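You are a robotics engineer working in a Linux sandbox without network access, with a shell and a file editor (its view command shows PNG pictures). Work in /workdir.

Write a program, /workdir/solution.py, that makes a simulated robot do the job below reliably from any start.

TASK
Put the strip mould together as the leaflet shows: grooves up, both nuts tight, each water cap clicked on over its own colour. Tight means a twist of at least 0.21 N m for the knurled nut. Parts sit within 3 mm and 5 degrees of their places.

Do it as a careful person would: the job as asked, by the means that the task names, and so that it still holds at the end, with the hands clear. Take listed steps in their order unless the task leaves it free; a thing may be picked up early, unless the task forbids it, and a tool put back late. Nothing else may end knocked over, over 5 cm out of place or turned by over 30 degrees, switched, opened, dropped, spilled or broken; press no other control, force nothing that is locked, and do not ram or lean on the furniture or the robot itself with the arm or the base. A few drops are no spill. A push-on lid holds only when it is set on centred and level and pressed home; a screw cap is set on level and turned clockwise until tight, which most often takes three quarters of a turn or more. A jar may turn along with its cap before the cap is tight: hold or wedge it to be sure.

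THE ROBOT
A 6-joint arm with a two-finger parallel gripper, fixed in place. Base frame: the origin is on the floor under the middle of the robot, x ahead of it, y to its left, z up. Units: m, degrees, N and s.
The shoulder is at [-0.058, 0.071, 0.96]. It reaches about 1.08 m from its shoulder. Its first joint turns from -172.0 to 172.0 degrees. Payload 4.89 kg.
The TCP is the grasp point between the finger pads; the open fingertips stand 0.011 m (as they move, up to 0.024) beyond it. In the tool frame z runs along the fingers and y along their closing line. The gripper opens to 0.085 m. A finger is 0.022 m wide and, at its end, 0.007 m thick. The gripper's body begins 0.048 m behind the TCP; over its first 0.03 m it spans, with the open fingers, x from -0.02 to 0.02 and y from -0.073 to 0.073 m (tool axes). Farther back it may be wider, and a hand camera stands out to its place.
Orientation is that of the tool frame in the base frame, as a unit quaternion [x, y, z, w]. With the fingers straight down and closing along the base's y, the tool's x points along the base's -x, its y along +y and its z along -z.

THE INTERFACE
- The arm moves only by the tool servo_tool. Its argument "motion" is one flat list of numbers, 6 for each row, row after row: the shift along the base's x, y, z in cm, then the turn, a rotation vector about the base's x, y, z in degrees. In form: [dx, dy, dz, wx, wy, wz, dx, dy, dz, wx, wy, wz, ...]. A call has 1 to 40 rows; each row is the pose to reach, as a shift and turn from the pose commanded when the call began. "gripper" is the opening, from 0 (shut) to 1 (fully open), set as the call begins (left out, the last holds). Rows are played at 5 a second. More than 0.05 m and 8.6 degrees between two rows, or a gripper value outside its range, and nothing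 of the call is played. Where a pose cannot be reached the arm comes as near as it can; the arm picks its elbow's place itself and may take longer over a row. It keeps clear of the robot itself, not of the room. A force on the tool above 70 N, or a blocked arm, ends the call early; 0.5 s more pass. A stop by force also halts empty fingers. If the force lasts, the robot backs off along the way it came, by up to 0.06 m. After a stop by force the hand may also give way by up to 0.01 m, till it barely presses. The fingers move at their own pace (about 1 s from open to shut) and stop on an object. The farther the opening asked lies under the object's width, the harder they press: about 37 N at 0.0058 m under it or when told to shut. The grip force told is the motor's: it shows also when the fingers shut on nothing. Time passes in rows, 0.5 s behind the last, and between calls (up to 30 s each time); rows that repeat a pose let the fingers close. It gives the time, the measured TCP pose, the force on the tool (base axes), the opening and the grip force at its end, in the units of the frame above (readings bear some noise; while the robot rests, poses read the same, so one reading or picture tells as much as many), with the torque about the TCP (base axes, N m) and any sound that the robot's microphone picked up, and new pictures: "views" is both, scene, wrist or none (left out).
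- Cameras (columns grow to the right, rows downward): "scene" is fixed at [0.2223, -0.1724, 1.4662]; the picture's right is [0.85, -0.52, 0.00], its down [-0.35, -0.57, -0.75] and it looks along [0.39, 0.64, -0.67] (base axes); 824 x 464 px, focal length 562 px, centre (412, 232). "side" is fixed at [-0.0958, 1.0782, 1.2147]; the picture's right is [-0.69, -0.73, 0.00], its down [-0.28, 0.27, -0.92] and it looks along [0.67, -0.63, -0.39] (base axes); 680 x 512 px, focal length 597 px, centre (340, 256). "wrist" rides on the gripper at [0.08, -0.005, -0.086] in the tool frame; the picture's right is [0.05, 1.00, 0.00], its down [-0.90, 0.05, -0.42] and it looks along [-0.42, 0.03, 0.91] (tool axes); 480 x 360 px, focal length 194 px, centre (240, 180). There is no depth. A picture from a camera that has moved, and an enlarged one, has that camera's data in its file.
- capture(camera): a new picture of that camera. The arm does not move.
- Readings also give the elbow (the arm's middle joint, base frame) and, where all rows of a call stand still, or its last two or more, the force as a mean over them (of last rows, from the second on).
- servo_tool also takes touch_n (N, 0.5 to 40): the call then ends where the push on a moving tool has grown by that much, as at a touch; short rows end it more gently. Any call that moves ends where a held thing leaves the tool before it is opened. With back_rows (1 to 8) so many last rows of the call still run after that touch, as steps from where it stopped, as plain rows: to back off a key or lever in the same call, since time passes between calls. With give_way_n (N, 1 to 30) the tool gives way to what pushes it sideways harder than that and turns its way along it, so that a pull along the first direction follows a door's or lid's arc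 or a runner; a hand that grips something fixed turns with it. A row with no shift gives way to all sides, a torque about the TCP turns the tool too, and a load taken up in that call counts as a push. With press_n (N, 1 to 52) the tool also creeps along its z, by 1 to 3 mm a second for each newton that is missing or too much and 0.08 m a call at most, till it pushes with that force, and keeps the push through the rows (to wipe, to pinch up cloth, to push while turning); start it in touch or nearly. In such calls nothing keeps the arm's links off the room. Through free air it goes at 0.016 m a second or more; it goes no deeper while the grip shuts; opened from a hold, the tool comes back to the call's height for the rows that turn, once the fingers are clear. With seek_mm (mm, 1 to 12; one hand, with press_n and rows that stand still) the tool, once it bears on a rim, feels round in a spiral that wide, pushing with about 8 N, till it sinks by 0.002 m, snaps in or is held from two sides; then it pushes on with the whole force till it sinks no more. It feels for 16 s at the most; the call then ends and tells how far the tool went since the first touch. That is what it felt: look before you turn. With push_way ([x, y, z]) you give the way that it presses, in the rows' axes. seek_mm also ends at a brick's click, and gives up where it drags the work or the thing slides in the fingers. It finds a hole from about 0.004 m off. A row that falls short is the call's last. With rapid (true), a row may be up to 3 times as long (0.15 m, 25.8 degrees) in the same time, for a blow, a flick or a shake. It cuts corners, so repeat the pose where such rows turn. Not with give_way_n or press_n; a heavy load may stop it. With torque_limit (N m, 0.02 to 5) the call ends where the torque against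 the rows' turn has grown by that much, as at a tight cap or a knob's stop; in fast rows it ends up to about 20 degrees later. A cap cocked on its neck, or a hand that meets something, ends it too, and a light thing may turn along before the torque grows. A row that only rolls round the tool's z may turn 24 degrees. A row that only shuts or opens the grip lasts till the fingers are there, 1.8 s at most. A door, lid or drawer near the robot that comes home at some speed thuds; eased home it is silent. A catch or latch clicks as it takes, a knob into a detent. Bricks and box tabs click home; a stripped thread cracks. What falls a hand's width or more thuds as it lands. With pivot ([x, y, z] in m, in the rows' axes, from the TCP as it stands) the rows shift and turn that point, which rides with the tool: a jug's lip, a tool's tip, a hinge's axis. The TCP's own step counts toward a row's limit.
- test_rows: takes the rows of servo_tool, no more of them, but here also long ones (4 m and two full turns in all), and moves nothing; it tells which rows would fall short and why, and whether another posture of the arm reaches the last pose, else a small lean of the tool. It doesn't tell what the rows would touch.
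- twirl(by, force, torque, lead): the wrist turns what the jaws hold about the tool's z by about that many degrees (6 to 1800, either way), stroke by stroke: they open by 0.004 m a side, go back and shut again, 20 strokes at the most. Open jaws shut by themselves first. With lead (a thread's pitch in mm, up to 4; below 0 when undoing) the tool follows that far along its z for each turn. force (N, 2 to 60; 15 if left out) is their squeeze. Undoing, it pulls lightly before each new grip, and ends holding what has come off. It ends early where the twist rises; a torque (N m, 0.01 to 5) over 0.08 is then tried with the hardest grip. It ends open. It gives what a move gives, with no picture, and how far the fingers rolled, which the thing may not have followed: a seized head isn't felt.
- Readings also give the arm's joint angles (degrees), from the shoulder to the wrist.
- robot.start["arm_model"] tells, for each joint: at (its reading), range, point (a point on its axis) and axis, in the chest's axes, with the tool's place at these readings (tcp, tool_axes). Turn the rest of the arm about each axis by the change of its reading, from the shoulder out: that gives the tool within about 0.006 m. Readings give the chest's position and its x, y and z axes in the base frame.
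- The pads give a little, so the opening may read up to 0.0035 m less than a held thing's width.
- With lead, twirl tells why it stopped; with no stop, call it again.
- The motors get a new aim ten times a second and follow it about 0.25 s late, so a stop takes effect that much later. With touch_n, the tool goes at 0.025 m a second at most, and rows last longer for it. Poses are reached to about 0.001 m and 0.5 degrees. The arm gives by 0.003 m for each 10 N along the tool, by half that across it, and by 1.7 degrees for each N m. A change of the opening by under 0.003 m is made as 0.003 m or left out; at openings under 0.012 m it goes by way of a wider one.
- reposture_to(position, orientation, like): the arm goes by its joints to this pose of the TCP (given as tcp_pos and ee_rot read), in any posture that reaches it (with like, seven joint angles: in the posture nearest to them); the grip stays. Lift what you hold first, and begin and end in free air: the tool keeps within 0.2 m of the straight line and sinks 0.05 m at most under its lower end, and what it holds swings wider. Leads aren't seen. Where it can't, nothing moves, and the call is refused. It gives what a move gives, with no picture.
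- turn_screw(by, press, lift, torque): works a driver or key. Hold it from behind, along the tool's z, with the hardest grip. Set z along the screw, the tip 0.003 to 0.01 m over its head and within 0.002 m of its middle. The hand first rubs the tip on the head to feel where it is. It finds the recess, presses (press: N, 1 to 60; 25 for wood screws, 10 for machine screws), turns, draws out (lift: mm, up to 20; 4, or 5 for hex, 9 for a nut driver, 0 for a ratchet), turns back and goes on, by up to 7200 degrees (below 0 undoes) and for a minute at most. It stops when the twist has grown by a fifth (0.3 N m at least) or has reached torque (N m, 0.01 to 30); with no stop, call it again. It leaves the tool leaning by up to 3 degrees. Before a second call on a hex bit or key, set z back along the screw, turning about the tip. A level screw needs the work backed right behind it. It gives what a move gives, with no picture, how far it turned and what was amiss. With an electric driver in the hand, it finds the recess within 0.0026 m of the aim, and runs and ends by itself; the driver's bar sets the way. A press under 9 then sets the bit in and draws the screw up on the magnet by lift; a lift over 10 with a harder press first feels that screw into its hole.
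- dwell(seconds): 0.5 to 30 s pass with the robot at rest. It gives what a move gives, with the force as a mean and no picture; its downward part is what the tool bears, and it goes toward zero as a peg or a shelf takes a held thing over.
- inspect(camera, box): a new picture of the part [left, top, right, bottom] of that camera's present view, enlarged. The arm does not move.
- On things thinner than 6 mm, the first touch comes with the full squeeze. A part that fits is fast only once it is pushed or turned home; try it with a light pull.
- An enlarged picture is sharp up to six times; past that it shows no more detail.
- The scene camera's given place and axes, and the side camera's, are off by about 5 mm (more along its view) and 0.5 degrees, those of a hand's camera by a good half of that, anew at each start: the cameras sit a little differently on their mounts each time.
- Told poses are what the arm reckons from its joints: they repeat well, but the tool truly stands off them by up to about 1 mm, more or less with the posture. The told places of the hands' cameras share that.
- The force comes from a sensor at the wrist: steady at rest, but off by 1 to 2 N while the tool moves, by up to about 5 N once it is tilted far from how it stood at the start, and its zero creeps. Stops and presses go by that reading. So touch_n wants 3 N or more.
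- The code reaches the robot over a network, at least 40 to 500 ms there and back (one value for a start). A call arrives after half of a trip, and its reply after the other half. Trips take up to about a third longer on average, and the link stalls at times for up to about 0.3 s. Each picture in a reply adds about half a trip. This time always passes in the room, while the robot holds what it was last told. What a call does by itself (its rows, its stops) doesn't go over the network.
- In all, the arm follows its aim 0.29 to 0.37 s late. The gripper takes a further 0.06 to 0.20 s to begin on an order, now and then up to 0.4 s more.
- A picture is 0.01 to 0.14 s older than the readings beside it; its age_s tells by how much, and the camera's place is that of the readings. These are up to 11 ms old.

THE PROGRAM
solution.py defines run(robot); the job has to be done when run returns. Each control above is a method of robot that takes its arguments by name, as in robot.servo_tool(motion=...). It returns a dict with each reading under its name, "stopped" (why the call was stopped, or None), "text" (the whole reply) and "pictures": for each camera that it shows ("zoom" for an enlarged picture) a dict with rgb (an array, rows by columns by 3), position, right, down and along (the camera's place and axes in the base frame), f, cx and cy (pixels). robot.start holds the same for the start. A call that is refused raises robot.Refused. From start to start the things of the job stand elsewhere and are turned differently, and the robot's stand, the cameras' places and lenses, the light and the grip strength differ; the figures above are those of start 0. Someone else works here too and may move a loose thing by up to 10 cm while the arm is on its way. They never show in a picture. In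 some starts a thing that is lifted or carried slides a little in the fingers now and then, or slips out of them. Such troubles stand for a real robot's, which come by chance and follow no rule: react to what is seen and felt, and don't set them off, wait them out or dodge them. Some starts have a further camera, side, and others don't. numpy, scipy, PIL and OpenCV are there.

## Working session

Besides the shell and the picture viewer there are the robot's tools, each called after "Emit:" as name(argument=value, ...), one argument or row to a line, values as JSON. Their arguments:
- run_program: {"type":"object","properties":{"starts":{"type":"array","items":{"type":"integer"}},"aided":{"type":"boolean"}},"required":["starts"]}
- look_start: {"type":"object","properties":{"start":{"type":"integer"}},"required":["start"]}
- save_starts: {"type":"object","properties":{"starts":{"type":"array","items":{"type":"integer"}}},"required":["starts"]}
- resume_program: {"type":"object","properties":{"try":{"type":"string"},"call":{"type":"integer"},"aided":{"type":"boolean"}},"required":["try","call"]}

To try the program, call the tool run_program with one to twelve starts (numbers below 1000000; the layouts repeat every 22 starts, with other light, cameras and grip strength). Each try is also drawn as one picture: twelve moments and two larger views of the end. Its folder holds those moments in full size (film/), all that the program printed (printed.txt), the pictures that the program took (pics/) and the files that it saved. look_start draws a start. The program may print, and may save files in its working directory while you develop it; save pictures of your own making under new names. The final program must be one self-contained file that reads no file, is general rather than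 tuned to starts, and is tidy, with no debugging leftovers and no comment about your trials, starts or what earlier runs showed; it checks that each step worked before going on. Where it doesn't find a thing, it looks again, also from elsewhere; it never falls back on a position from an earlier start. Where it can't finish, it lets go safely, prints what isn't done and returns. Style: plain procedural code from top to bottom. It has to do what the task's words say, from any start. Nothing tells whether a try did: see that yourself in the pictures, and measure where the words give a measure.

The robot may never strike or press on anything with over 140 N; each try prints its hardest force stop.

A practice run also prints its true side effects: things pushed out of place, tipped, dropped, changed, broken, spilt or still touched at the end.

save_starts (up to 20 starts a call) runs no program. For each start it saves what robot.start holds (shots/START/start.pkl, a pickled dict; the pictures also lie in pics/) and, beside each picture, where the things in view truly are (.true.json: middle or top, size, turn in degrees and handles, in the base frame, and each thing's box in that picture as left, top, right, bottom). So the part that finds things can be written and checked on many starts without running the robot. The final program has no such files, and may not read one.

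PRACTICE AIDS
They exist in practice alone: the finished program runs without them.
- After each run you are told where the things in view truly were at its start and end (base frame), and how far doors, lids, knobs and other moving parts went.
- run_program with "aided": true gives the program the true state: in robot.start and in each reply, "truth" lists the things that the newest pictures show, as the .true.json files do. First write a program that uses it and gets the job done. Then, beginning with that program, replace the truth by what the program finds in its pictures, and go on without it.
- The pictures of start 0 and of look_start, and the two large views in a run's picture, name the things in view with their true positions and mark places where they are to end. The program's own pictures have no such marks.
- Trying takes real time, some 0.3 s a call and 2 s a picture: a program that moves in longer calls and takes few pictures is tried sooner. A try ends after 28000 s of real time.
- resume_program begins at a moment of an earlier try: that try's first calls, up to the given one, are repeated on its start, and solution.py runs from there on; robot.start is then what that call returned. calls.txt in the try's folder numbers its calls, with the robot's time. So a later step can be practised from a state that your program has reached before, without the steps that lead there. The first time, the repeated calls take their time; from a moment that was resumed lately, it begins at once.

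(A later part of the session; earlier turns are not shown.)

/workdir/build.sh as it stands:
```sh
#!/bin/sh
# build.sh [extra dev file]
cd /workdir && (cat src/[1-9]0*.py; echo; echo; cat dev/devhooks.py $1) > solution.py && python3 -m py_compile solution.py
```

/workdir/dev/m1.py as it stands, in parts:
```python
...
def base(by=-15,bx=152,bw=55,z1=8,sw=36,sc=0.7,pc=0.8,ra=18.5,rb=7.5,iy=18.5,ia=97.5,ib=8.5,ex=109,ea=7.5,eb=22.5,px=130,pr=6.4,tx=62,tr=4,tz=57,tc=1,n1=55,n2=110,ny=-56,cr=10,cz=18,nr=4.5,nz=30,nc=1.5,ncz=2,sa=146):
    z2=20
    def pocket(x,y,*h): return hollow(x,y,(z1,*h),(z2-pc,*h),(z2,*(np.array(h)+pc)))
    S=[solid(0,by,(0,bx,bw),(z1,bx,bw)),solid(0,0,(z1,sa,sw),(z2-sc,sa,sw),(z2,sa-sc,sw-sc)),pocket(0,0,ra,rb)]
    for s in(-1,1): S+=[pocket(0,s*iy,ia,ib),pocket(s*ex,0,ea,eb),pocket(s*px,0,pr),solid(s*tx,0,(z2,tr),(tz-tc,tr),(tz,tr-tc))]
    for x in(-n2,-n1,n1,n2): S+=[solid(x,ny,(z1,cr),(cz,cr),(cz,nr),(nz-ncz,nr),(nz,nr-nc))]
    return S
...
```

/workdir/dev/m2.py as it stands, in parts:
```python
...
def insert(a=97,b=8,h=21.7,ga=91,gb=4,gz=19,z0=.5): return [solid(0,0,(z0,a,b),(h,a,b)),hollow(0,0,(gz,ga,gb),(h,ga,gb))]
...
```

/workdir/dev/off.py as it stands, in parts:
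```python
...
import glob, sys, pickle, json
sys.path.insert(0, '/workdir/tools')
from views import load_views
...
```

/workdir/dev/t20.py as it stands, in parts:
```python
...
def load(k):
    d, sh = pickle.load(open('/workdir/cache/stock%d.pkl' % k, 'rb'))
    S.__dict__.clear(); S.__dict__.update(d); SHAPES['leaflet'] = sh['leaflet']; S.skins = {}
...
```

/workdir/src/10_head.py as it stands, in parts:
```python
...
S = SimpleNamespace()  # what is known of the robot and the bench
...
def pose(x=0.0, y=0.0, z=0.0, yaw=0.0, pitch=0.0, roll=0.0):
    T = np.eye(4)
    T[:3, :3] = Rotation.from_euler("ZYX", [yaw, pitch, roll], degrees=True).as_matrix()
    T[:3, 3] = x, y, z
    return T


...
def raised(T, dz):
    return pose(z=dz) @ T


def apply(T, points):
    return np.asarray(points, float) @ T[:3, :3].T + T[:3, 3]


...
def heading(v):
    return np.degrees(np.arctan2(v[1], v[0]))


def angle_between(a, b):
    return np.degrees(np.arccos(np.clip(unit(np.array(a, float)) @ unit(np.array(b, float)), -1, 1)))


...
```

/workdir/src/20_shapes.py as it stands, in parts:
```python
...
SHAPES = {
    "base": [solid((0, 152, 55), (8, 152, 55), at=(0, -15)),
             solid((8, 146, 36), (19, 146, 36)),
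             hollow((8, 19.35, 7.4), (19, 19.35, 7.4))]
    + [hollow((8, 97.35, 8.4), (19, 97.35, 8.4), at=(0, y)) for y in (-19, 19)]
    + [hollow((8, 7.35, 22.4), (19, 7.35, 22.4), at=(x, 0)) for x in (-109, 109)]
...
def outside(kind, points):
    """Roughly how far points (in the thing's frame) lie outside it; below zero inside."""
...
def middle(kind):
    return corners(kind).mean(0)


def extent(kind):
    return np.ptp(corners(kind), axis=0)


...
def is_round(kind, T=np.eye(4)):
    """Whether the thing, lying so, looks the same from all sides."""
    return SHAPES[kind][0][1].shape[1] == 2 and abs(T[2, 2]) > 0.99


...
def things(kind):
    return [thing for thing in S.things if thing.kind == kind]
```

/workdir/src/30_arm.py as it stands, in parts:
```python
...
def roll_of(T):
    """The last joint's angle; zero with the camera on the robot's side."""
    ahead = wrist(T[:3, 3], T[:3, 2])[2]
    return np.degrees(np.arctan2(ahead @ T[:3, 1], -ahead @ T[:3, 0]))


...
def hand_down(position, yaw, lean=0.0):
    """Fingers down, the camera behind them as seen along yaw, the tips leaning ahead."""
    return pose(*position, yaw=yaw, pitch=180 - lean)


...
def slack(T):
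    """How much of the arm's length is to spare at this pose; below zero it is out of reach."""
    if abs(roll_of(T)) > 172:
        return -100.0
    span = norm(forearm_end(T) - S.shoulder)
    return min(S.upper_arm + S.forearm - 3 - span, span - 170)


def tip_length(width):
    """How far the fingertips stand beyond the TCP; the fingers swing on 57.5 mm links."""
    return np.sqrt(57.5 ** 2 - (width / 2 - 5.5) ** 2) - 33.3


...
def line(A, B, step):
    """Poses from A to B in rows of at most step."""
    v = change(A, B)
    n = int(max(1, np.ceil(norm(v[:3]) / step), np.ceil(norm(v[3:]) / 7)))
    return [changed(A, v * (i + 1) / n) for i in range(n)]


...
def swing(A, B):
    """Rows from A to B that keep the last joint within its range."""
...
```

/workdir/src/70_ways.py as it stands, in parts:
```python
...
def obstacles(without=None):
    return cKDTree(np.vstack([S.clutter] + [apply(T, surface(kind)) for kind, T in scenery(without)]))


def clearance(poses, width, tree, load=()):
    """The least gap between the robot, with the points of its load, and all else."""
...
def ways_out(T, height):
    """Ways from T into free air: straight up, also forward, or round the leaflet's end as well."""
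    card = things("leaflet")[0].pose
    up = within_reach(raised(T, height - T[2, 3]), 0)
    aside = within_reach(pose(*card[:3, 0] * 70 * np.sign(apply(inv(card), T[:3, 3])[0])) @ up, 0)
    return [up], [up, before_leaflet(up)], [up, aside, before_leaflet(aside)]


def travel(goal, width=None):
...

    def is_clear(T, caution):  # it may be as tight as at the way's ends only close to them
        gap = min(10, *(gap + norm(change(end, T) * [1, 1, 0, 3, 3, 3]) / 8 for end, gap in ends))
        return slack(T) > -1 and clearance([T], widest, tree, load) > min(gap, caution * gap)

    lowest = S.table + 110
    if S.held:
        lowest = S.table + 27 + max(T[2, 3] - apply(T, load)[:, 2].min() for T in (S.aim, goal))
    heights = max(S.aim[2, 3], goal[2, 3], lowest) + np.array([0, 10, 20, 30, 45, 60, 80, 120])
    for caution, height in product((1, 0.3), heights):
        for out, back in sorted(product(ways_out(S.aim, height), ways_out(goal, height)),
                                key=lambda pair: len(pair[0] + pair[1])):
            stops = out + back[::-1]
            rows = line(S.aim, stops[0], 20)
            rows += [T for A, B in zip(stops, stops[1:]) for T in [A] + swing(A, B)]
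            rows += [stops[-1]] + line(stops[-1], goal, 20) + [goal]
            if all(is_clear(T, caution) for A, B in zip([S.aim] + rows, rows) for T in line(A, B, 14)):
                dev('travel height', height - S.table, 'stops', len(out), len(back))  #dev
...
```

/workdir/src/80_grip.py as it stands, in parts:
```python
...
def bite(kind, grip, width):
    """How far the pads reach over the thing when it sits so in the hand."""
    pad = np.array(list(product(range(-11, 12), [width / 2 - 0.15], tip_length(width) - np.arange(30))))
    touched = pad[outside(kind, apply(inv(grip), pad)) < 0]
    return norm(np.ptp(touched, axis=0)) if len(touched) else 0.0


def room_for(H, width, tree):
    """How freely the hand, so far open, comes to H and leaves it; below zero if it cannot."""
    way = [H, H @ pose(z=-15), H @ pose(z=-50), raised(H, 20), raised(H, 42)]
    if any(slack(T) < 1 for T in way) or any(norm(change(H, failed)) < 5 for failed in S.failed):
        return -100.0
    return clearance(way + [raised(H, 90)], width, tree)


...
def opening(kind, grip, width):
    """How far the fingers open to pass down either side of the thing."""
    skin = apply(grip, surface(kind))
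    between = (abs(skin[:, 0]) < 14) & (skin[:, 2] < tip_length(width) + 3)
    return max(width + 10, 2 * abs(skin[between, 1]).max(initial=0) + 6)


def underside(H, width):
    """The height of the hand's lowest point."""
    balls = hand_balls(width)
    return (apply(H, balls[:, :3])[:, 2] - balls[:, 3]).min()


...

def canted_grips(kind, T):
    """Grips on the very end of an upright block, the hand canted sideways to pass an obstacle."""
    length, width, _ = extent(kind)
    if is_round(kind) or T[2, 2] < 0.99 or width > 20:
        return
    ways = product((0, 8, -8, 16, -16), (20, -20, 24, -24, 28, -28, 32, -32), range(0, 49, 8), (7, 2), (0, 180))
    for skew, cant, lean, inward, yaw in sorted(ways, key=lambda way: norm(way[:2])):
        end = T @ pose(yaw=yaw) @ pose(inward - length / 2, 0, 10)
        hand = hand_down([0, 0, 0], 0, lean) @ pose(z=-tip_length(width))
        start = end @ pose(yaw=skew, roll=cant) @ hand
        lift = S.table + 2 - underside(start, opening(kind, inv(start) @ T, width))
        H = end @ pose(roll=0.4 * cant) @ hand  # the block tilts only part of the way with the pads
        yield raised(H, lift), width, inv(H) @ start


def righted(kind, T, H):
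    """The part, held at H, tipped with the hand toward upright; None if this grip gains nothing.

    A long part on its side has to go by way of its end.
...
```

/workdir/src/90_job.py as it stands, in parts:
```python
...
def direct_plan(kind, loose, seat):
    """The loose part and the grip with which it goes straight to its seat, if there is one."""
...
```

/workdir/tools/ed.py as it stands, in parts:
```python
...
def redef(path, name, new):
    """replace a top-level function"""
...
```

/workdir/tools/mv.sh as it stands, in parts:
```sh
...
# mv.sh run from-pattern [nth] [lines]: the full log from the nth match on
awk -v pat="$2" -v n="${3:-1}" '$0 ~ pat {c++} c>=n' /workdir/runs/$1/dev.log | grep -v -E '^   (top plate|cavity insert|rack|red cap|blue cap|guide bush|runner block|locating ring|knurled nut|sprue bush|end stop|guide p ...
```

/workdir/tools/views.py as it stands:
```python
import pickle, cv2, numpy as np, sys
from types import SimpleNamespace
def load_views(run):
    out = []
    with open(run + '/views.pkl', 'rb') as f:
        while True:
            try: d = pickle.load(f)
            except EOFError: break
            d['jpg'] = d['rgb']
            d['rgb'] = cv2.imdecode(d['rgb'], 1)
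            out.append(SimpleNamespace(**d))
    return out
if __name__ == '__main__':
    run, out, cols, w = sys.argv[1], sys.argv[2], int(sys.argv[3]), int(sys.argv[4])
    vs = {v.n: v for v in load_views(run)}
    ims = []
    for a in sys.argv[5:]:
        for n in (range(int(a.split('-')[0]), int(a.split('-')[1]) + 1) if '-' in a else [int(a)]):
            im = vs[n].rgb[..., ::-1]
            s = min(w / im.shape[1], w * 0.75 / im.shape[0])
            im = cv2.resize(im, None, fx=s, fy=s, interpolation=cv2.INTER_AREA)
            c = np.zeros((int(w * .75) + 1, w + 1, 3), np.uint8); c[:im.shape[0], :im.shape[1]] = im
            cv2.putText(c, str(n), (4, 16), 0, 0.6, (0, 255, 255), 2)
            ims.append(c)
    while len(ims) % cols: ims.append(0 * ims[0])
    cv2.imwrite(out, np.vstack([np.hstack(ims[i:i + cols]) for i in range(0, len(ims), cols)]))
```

View /tmp/a.png

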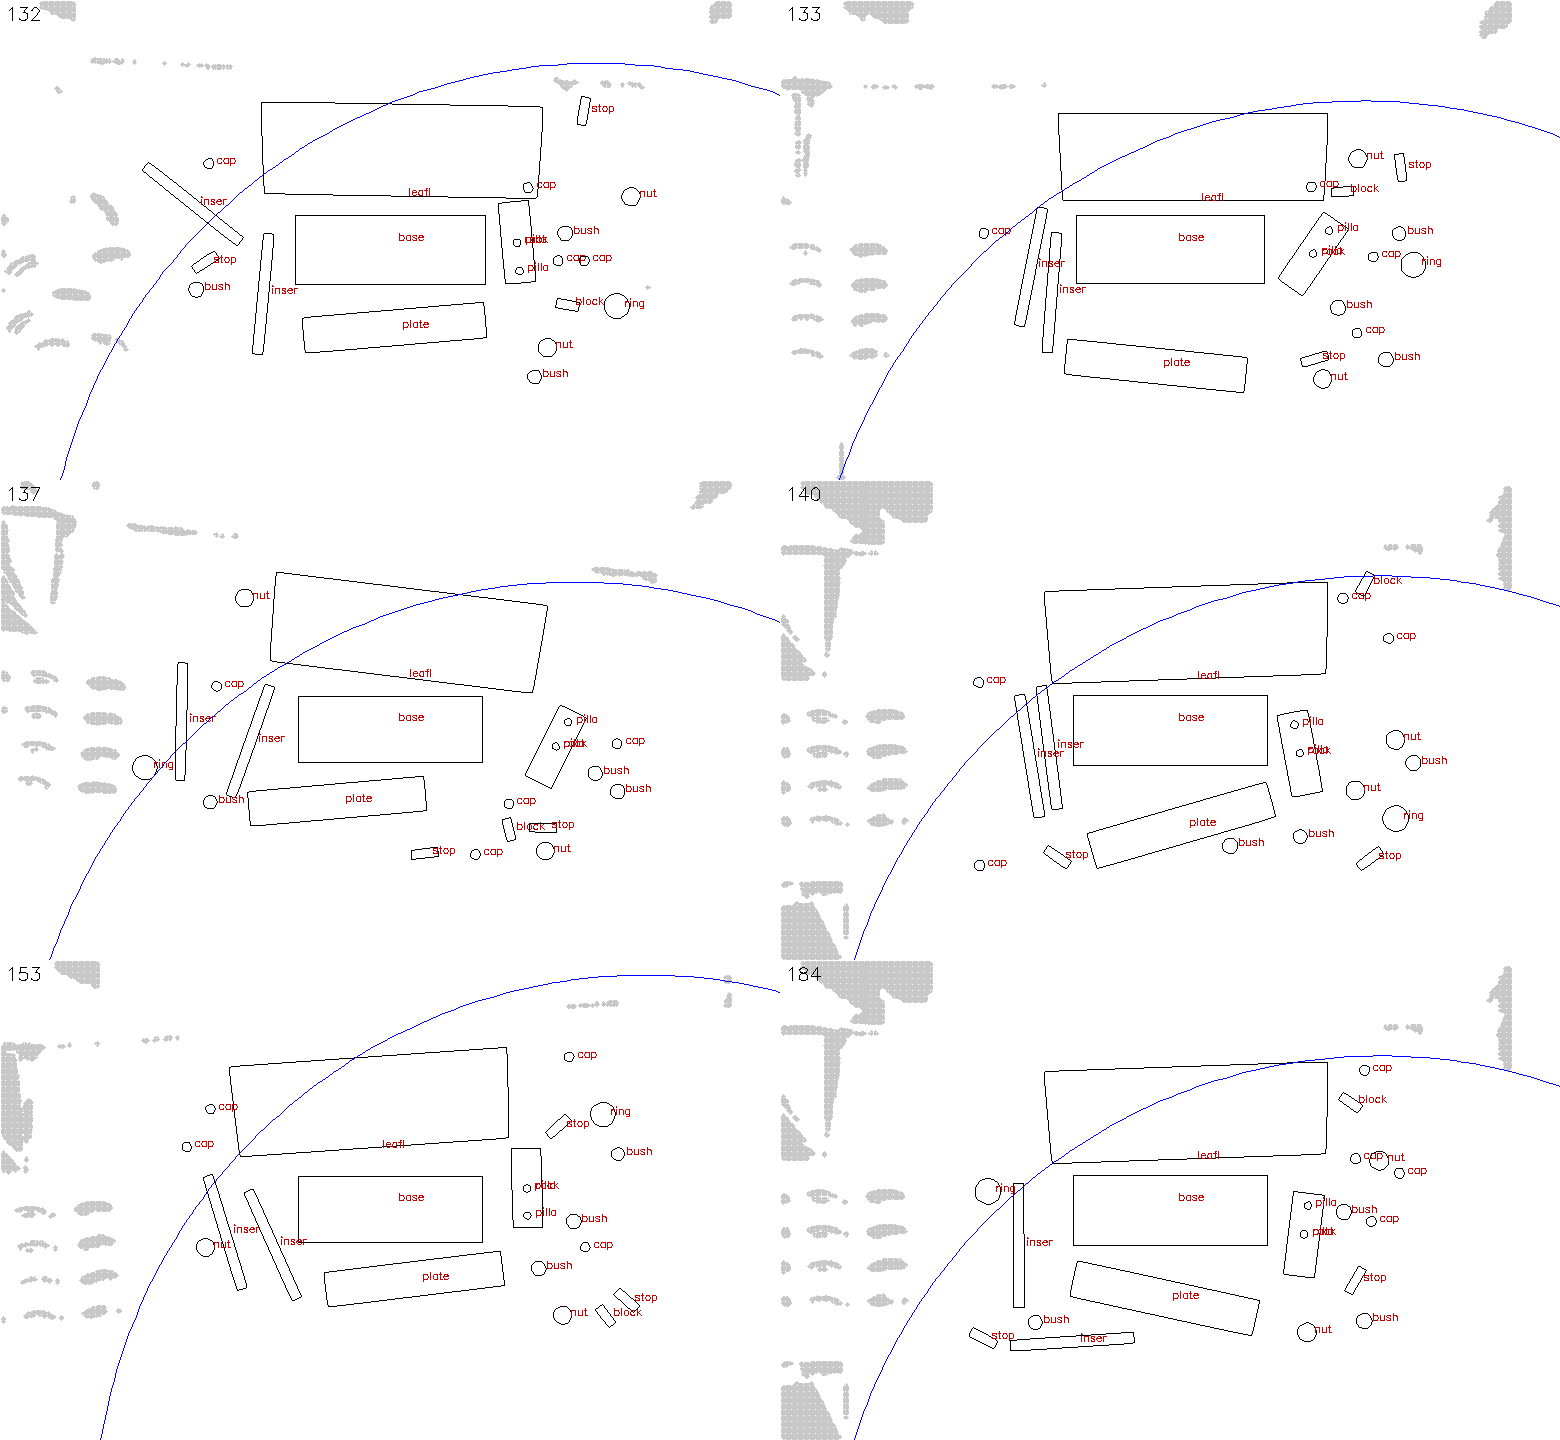

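```bash
cd /workdir && cat > dev/t22.py <<'E'
exec(open('/workdir/dev/off.py').read())
for k, kind in ((137, 'knurled nut'), (153, 'blue cap')):
    d, sh = pickle.load(open('/workdir/cache/stock%d.pkl' % k, 'rb'))
    S.__dict__.clear(); S.__dict__.update(d); SHAPES['leaflet'] = sh['leaflet']; S.skins = {}; S.failed = []
    B = inv(S.base)
    th = min(things(kind), key=lambda t: (B @ t.pose)[0,3] - (B @ t.pose)[1,3])
    S.things = [t for t in S.things if t.kind in ('base', 'leaflet') or t is th]
    tree = obstacles(th); T = th.pose; width = extent(kind)[0]
    print(k, (B@T)[:3,3], norm(T[:2,3] - S.shoulder[:2]))
    res = []
    for yaw, lean, cant in product(range(70, 135, 5), range(24, 73, 8), range(0, 41, 8)):
        for flip in (0, 180):
            st = pose(*apply(T, middle(kind)), yaw + heading(S.base[:, 0])) @ pose(roll=cant) @ hand_down([-3, 0, 0], 0, lean) @ pose(z=-tip_length(width), yaw=flip)
            w = opening(kind, inv(st) @ T, width); st = raised(st, S.table + 2 - underside(st, w))
            if slack(st) < 0: continue
            pads = [np.array(list(product(range(-11, 12), [s * (width / 2 - 1)], tip_length(width) - np.arange(30)))) for s in (1, -1)]
            n = [int((outside(kind, apply(inv(T) @ st, p)) < 0).sum()) for p in pads]
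            if min(n) > 0: res.append((round(room_for(st, w, tree), 1), 'yaw', yaw, 'lean', lean, 'cant', cant, flip, 'w', round(w), 'bite', n, 'slack', round(slack(st)), round(roll_of(st))))
    for r in sorted(res, reverse=True)[:14]: print(*r)
E
python3 dev/t22.py; cat > /tmp/w.py <<'E'
exec(open('/workdir/dev/off.py').read())
for k in (140, 184):
    d, sh = pickle.load(open('/workdir/cache/stock%d.pkl' % k, 'rb'))
    S.__dict__.clear(); S.__dict__.update(d); SHAPES['leaflet'] = sh['leaflet']; S.skins = {}; S.failed = []
    B = inv(S.base); kind, place = (getattr(S, 'to_do', None) or S.steps)[0]
    th, H, w, seat = direct_plan(kind, things(kind), S.base @ place)
    tree = obstacles(None); goal = H @ pose(z=-50)
    print(k, (B @ H)[:3, 3], heading((B @ H)[:, 0]), angle_between(H[:3, 2], [0, 0, -1]), w, roll_of(H), slack(H), room_for(H, w + 10, obstacles(th)))
    for h in (110, 150):
        for way in ways_out(goal, S.table + h):
            print([((B @ T)[:3, 3].round().tolist(), round(min(clearance([U], 85, tree) for U in line(A, T, 10)), 1), round(min(clearance([U], w + 10, tree) for U in line(A, T, 10)), 1)) for A, T in zip([goal] + way, way)])
E
python3 /tmp/w.py | sed 's/np.float64//g'
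```

```text
137 [-243.05  204.13    0.  ] 1048.7250575979108
-7.7 yaw 90 lean 48 cant 8 180 w 40 bite [33, 9] slack 18 -155
-7.7 yaw 90 lean 48 cant 8 0 w 40 bite [9, 33] slack 18 25
-7.7 yaw 85 lean 48 cant 8 180 w 40 bite [33, 9] slack 10 -151
-7.7 yaw 85 lean 48 cant 8 0 w 40 bite [9, 33] slack 10 29
-8.7 yaw 95 lean 48 cant 8 180 w 40 bite [33, 9] slack 24 -159
-8.7 yaw 95 lean 48 cant 8 0 w 40 bite [9, 33] slack 24 21
-8.7 yaw 95 lean 40 cant 0 180 w 40 bite [61, 61] slack 4 -162
-8.7 yaw 95 lean 40 cant 0 0 w 40 bite [61, 61] slack 4 18
-8.7 yaw 80 lean 48 cant 8 180 w 40 bite [33, 9] slack 1 -146
-8.7 yaw 80 lean 48 cant 8 0 w 40 bite [9, 33] slack 1 34
-9.0 yaw 90 lean 40 cant 8 180 w 40 bite [43, 17] slack 10 -154
-9.0 yaw 90 lean 40 cant 8 0 w 40 bite [17, 43] slack 10 26
-9.2 yaw 100 lean 48 cant 0 180 w 40 bite [43, 43] slack 21 -168
-9.2 yaw 100 lean 48 cant 0 0 w 40 bite [43, 43] slack 21 12
153 [-299.57  152.35    0.  ] 1006.0449270038531
3.1 yaw 70 lean 48 cant 16 180 w 26 bite [15, 14] slack 6 -117
3.1 yaw 70 lean 48 cant 16 0 w 26 bite [14, 15] slack 6 63
2.2 yaw 75 lean 56 cant 16 180 w 26 bite [16, 6] slack 7 -125
1.2 yaw 75 lean 48 cant 8 180 w 26 bite [26, 32] slack 2 -125
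1.2 yaw 75 lean 48 cant 8 0 w 26 bite [32, 26] slack 2 55
-0.2 yaw 80 lean 56 cant 8 180 w 26 bite [20, 21] slack 7 -134
-1.9 yaw 85 lean 56 cant 0 180 w 26 bite [34, 34] slack 7 -143
-2.5 yaw 75 lean 48 cant 16 180 w 26 bite [15, 14] slack 18 -123
-2.5 yaw 75 lean 48 cant 16 0 w 26 bite [14, 15] slack 18 57
-3.4 yaw 70 lean 40 cant 16 0 w 26 bite [24, 18] slack 12 63
-3.9 yaw 80 lean 56 cant 16 180 w 26 bite [16, 6] slack 19 -130
-4.0 yaw 75 lean 40 cant 8 180 w 26 bite [31, 51] slack 3 -123
-4.0 yaw 75 lean 40 cant 8 0 w 26 bite [51, 31] slack 3 57
-4.4 yaw 85 lean 48 cant 0 0 w 26 bite [45, 44] slack 8 41
   plan 0 10.504
140 [324.37 227.68  38.48] 61.795933384505574 0.00011459665254114654 14.838554541576002 -158.74144453518073 14.617370201004292 14.258066197319764
[([324.0, 228.0, 110.0], (17.2), (17.2))]
[([324.0, 228.0, 110.0], (17.2), (17.2)), ([335.0, -69.0, 110.0], (-2.3), (8.7))]
[([324.0, 228.0, 110.0], (17.2), (17.2)), ([394.0, 230.0, 110.0], (27.2), (27.2)), ([405.0, -67.0, 110.0], (105.3), (65.4))]
[([325.0, 218.0, 150.0], (16.8), (16.8))]
[([325.0, 218.0, 150.0], (16.8), (16.8)), ([335.0, -69.0, 150.0], (-3.3), (7.5))]
[([325.0, 218.0, 150.0], (16.8), (16.8)), ([395.0, 220.0, 150.0], (28.5), (28.5)), ([405.0, -67.0, 150.0], (145.3), (132.2))]
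   plan 12 8.926
184 [303.02 166.86  38.68] 54.948255419857375 12.000000000539105 38.156283106909655 -153.05260100409458 31.692826887834826 6.375404367629677
[([309.0, 175.0, 110.0], (13.5), (13.5))]
[([309.0, 175.0, 110.0], (13.5), (13.5)), ([318.0, -70.0, 110.0], (-9.5), (0.5))]
[([309.0, 175.0, 110.0], (13.5), (13.5)), ([379.0, 178.0, 110.0], (24.5), (24.5)), ([388.0, -68.0, 110.0], (103.9), (93.7))]
[([309.0, 175.0, 150.0], (9.7), (9.4))]
[([309.0, 175.0, 150.0], (9.7), (9.4)), ([318.0, -70.0, 150.0], (-9.2), (-0.4))]
[([309.0, 175.0, 150.0], (9.7), (9.4)), ([379.0, 178.0, 150.0], (15.5), (16.7)), ([388.0, -68.0, 150.0], (58.1), (133.7))]
```

```bash
cd /workdir && cat >> /tmp/w.py <<'E'
    print('aim', (B @ S.aim)[:3, 3], roll_of(S.aim), S.width)
    h = S.aim[2, 3]
    stops = ways_out(S.aim, h)[1] + ways_out(goal, h)[2][::-1]
    rows = line(S.aim, stops[0], 20) + [T for A, B_ in zip(stops, stops[1:]) for T in [A] + swing(A, B_)] + [stops[-1]] + line(stops[-1], goal, 20)
    for T in rows[-20:]: print((B @ T)[:3, 3].round(), round(slack(T)), round(clearance([T], 85, tree), 1))
E
python3 /tmp/w.py | sed 's/np.float64//g' | grep -v "^\[("
```

```text
   plan 0 10.504
140 [324.37 227.68  38.48] 61.795933384505574 0.00011459665254114654 14.838554541576002 -158.74144453518073 14.617370201004292 14.258066197319764
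aim [  0.22 -30.06 279.99] 17.74639226940377 85.1
[402.   4. 280.] 168 275.3
[401.  39. 280.] 136 275.3
[399.  74. 280.] 104 275.3
[398. 110. 280.] 71 275.3
[397. 145. 280.] 38 275.3
[396. 180. 280.] 5 275.3
[396. 180. 280.] 5 275.3
[361. 179. 280.] 8 32.1
[326. 178. 280.] 9 3.4
[326. 178. 280.] 9 3.4
[326. 183. 261.] 11 -3.2
[325. 188. 242.] 13 -3.0
[325. 193. 223.] 14 -3.6
[325. 198. 203.] 15 0.4
[325. 203. 184.] 15 3.1
[325. 208. 165.] 15 13.6
[325. 213. 146.] 14 19.9
[325. 218. 127.] 13 17.1
[325. 223. 108.] 11 17.5
[324. 228.  88.] 9 16.9
   plan 12 8.926
184 [303.02 166.86  38.68] 54.948255419857375 12.000000000539105 38.156283106909655 -153.05260100409458 31.692826887834826 6.375404367629677
aim [  0.22 -30.06 279.99] 17.74639226940377 85.1
[387. -68. 280.] 184 273.8
[386. -28. 280.] 150 273.8
[385.  11. 280.] 115 273.8
[383.  50. 280.] 80 273.8
[382.  89. 280.] 44 273.8
[380. 128. 280.] 8 273.8
[380. 128. 280.] 8 273.8
[346. 132. 280.] 6 43.3
[311. 135. 280.] 3 20.8
[311. 135. 280.] 3 20.8
[311. 139. 261.] 7 9.7
[310. 143. 242.] 10 -0.3
[310. 147. 222.] 12 -2.9
[310. 151. 203.] 15 -7.4
[310. 155. 184.] 16 -8.5
[310. 159. 165.] 17 -3.3
[310. 163. 145.] 18 2.5
[309. 167. 126.] 18 12.9
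[309. 171. 107.] 18 16.6
[309. 175.  88.] 17 12.8
```

```bash
cd /workdir && python3 - <<'E'
import sys
sys.path.insert(0,'/workdir/tools'); from ed import *
sub('70_ways.py', '''    heights = max(S.aim[2, 3], goal[2, 3], lowest) + np.array([0, 10, 20, 30, 45, 60, 80, 120])
    for caution, height in product((1, 0.3), heights):''', '''    lowest = max(lowest, *(min(T[2, 3], S.table + 150) for T in (S.aim, goal)))
    for caution, height in product((1, 0.3), lowest + np.array([0, 10, 20, 30, 45, 60, 80, 120])):''')
redef('80_grip.py', 'canted_grips', '''def canted_grips(kind, T):
    """Grips on the very edge of a narrow, upright part, the hand canted sideways to pass an obstacle."""
    length, width, _ = extent(kind)
    if T[2, 2] < 0.99 or width > 35:
        return
    skews, yaws = ((0,), range(0, 360, 5)) if is_round(kind) else ((0, 8, -8, 16, -16), (0, 180))
    ways = product(skews, (-32, -28, -24, -16, -8, 8, 16, 24, 28, 32), range(0, 49, 8), (7, 2), yaws)
    for skew, cant, lean, inward, yaw in sorted(ways, key=lambda way: norm(way[:2])):
        edge = T @ pose(yaw=yaw) @ pose(inward - length / 2, 0, 10)
        hand = hand_down([0, 0, 0], 0, lean) @ pose(z=-tip_length(width))
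        start = edge @ pose(yaw=skew, roll=cant) @ hand
        if slack(start) < 0:
            continue
        lift = S.table + 2 - underside(start, opening(kind, inv(start) @ T, width))
        if min(bite(kind, pose(yaw=side) @ inv(raised(start, lift)) @ T, width) for side in (0, 180)) > 6:
            H = edge @ pose(roll=0.4 * cant) @ hand  # the part tilts only some of the way with the pads
            yield raised(H, lift), width, inv(H) @ start
''')
E
(python3 -u dev/t4.py 140 184 153 > /tmp/s1 2>&1 & python3 -u dev/t4.py 8 30 137 > /tmp/s2 2>&1; wait); cat /tmp/s1 /tmp/s2
```

```text
LAYOUT 140
   cavity insert time 7.7
    bring blue cap awkward_grips False 24.0 None 4 -60.91 [288. 204.] [343. 177.] [0. 0. 1.] [ 0. -0.  1.]
   blue cap time 4.3
    bring red cap awkward_grips False 24.0 None 4 -156.49 [-320.   64.] [-249.  -15.] [0. 0. 1.] [0. 0. 1.]
  rows 2285
LAYOUT 184
    plan 12 8.93
   cavity insert time 8.6
    plan 12 10.64
  rows 2086
LAYOUT 153
   cavity insert time 7.0
    bring blue cap awkward_grips False 16.0 None 4 -4.5 [-339.   89.] [-297.  -15.] [0. 0. 1.] [-0.  0.  1.]
   blue cap time 6.5
    bring blue cap canted_grips False 11.2 [ -0.  -7.   1. -17.   0.   0.] 4 122.48 [-300.  152.] [-297.  -15.] [0. 0. 1.] [-0.  0.  1.]
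   blue cap time 11.4
  rows 2203
LAYOUT 8
   cavity insert time 7.9
    bring cavity insert awkward_grips False 16.0 [-0.  3.  0.  8.  0.  0.] 4 -102.03 [-393. -125.] [-313. -127.] [0. 0. 1.] [0. 0. 1.]
   cavity insert time 5.6
    bring end stop canted_grips False 40.95 [ -2.  -9.   2. -21.   5.  -3.] 2 75.43 [-291.  151.] [-217.    1.] [0. 0. 1.] [ 0. -0.  1.]
   end stop time 7.6
  rows 2216
LAYOUT 30
   cavity insert time 8.6
    bring cavity insert awkward_grips False 16.0 [-0.  3.  0.  8.  0.  0.] 4 -102.07 [-393. -125.] [-313. -127.] [0. 0. 1.] [0. 0. 1.]
   cavity insert time 4.5
    bring end stop canted_grips False 40.95 [ -2.  -9.   2. -21.   5.  -3.] 2 75.61 [-291.  151.] [-217.    1.] [0. 0. 1.] [ 0. -0.  1.]
   end stop time 7.8
  rows 2218
LAYOUT 137
   cavity insert time 10.8
    plan 12 8.72
    plan 6 10.33
  TROUBLE knurled nut [62.  0.] the knurled nut cannot be gripped ['put_in', 'fetch', 'bring_round']
   knurled nut time 11.5
    plan 12 14.82
  rows 1927
```

```bash
cd /workdir && cat > final.sh <<'E'
#!/bin/sh
cd /workdir && cat src/[1-9]0*.py | grep -v '#dev$' | python3 -c "
import sys, re
sys.stdout.write(re.sub(r'\n{4,}', '\n\n\n', sys.stdin.read()).rstrip() + '\n')" > solution.py && python3 -m py_compile solution.py
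E
chmod +x final.sh && ./final.sh && grep -n -i "dev\b\|devlog\|pickle" solution.py; wc solution.py; python3 -m pyflakes solution.py 2>&1 | head; awk 'length > 120' solution.py; ./build.sh; free -g; df -h /workdir | tail -1
```

```text
 1584  9888 72394 solution.py
python3.13: No module named pyflakes
               total        used        free      shared  buff/cache   available
Mem:               3           0           3           0           0           3
Swap:              0           0           0
/dev/vda        252G  3.7G   78G   5% /
```

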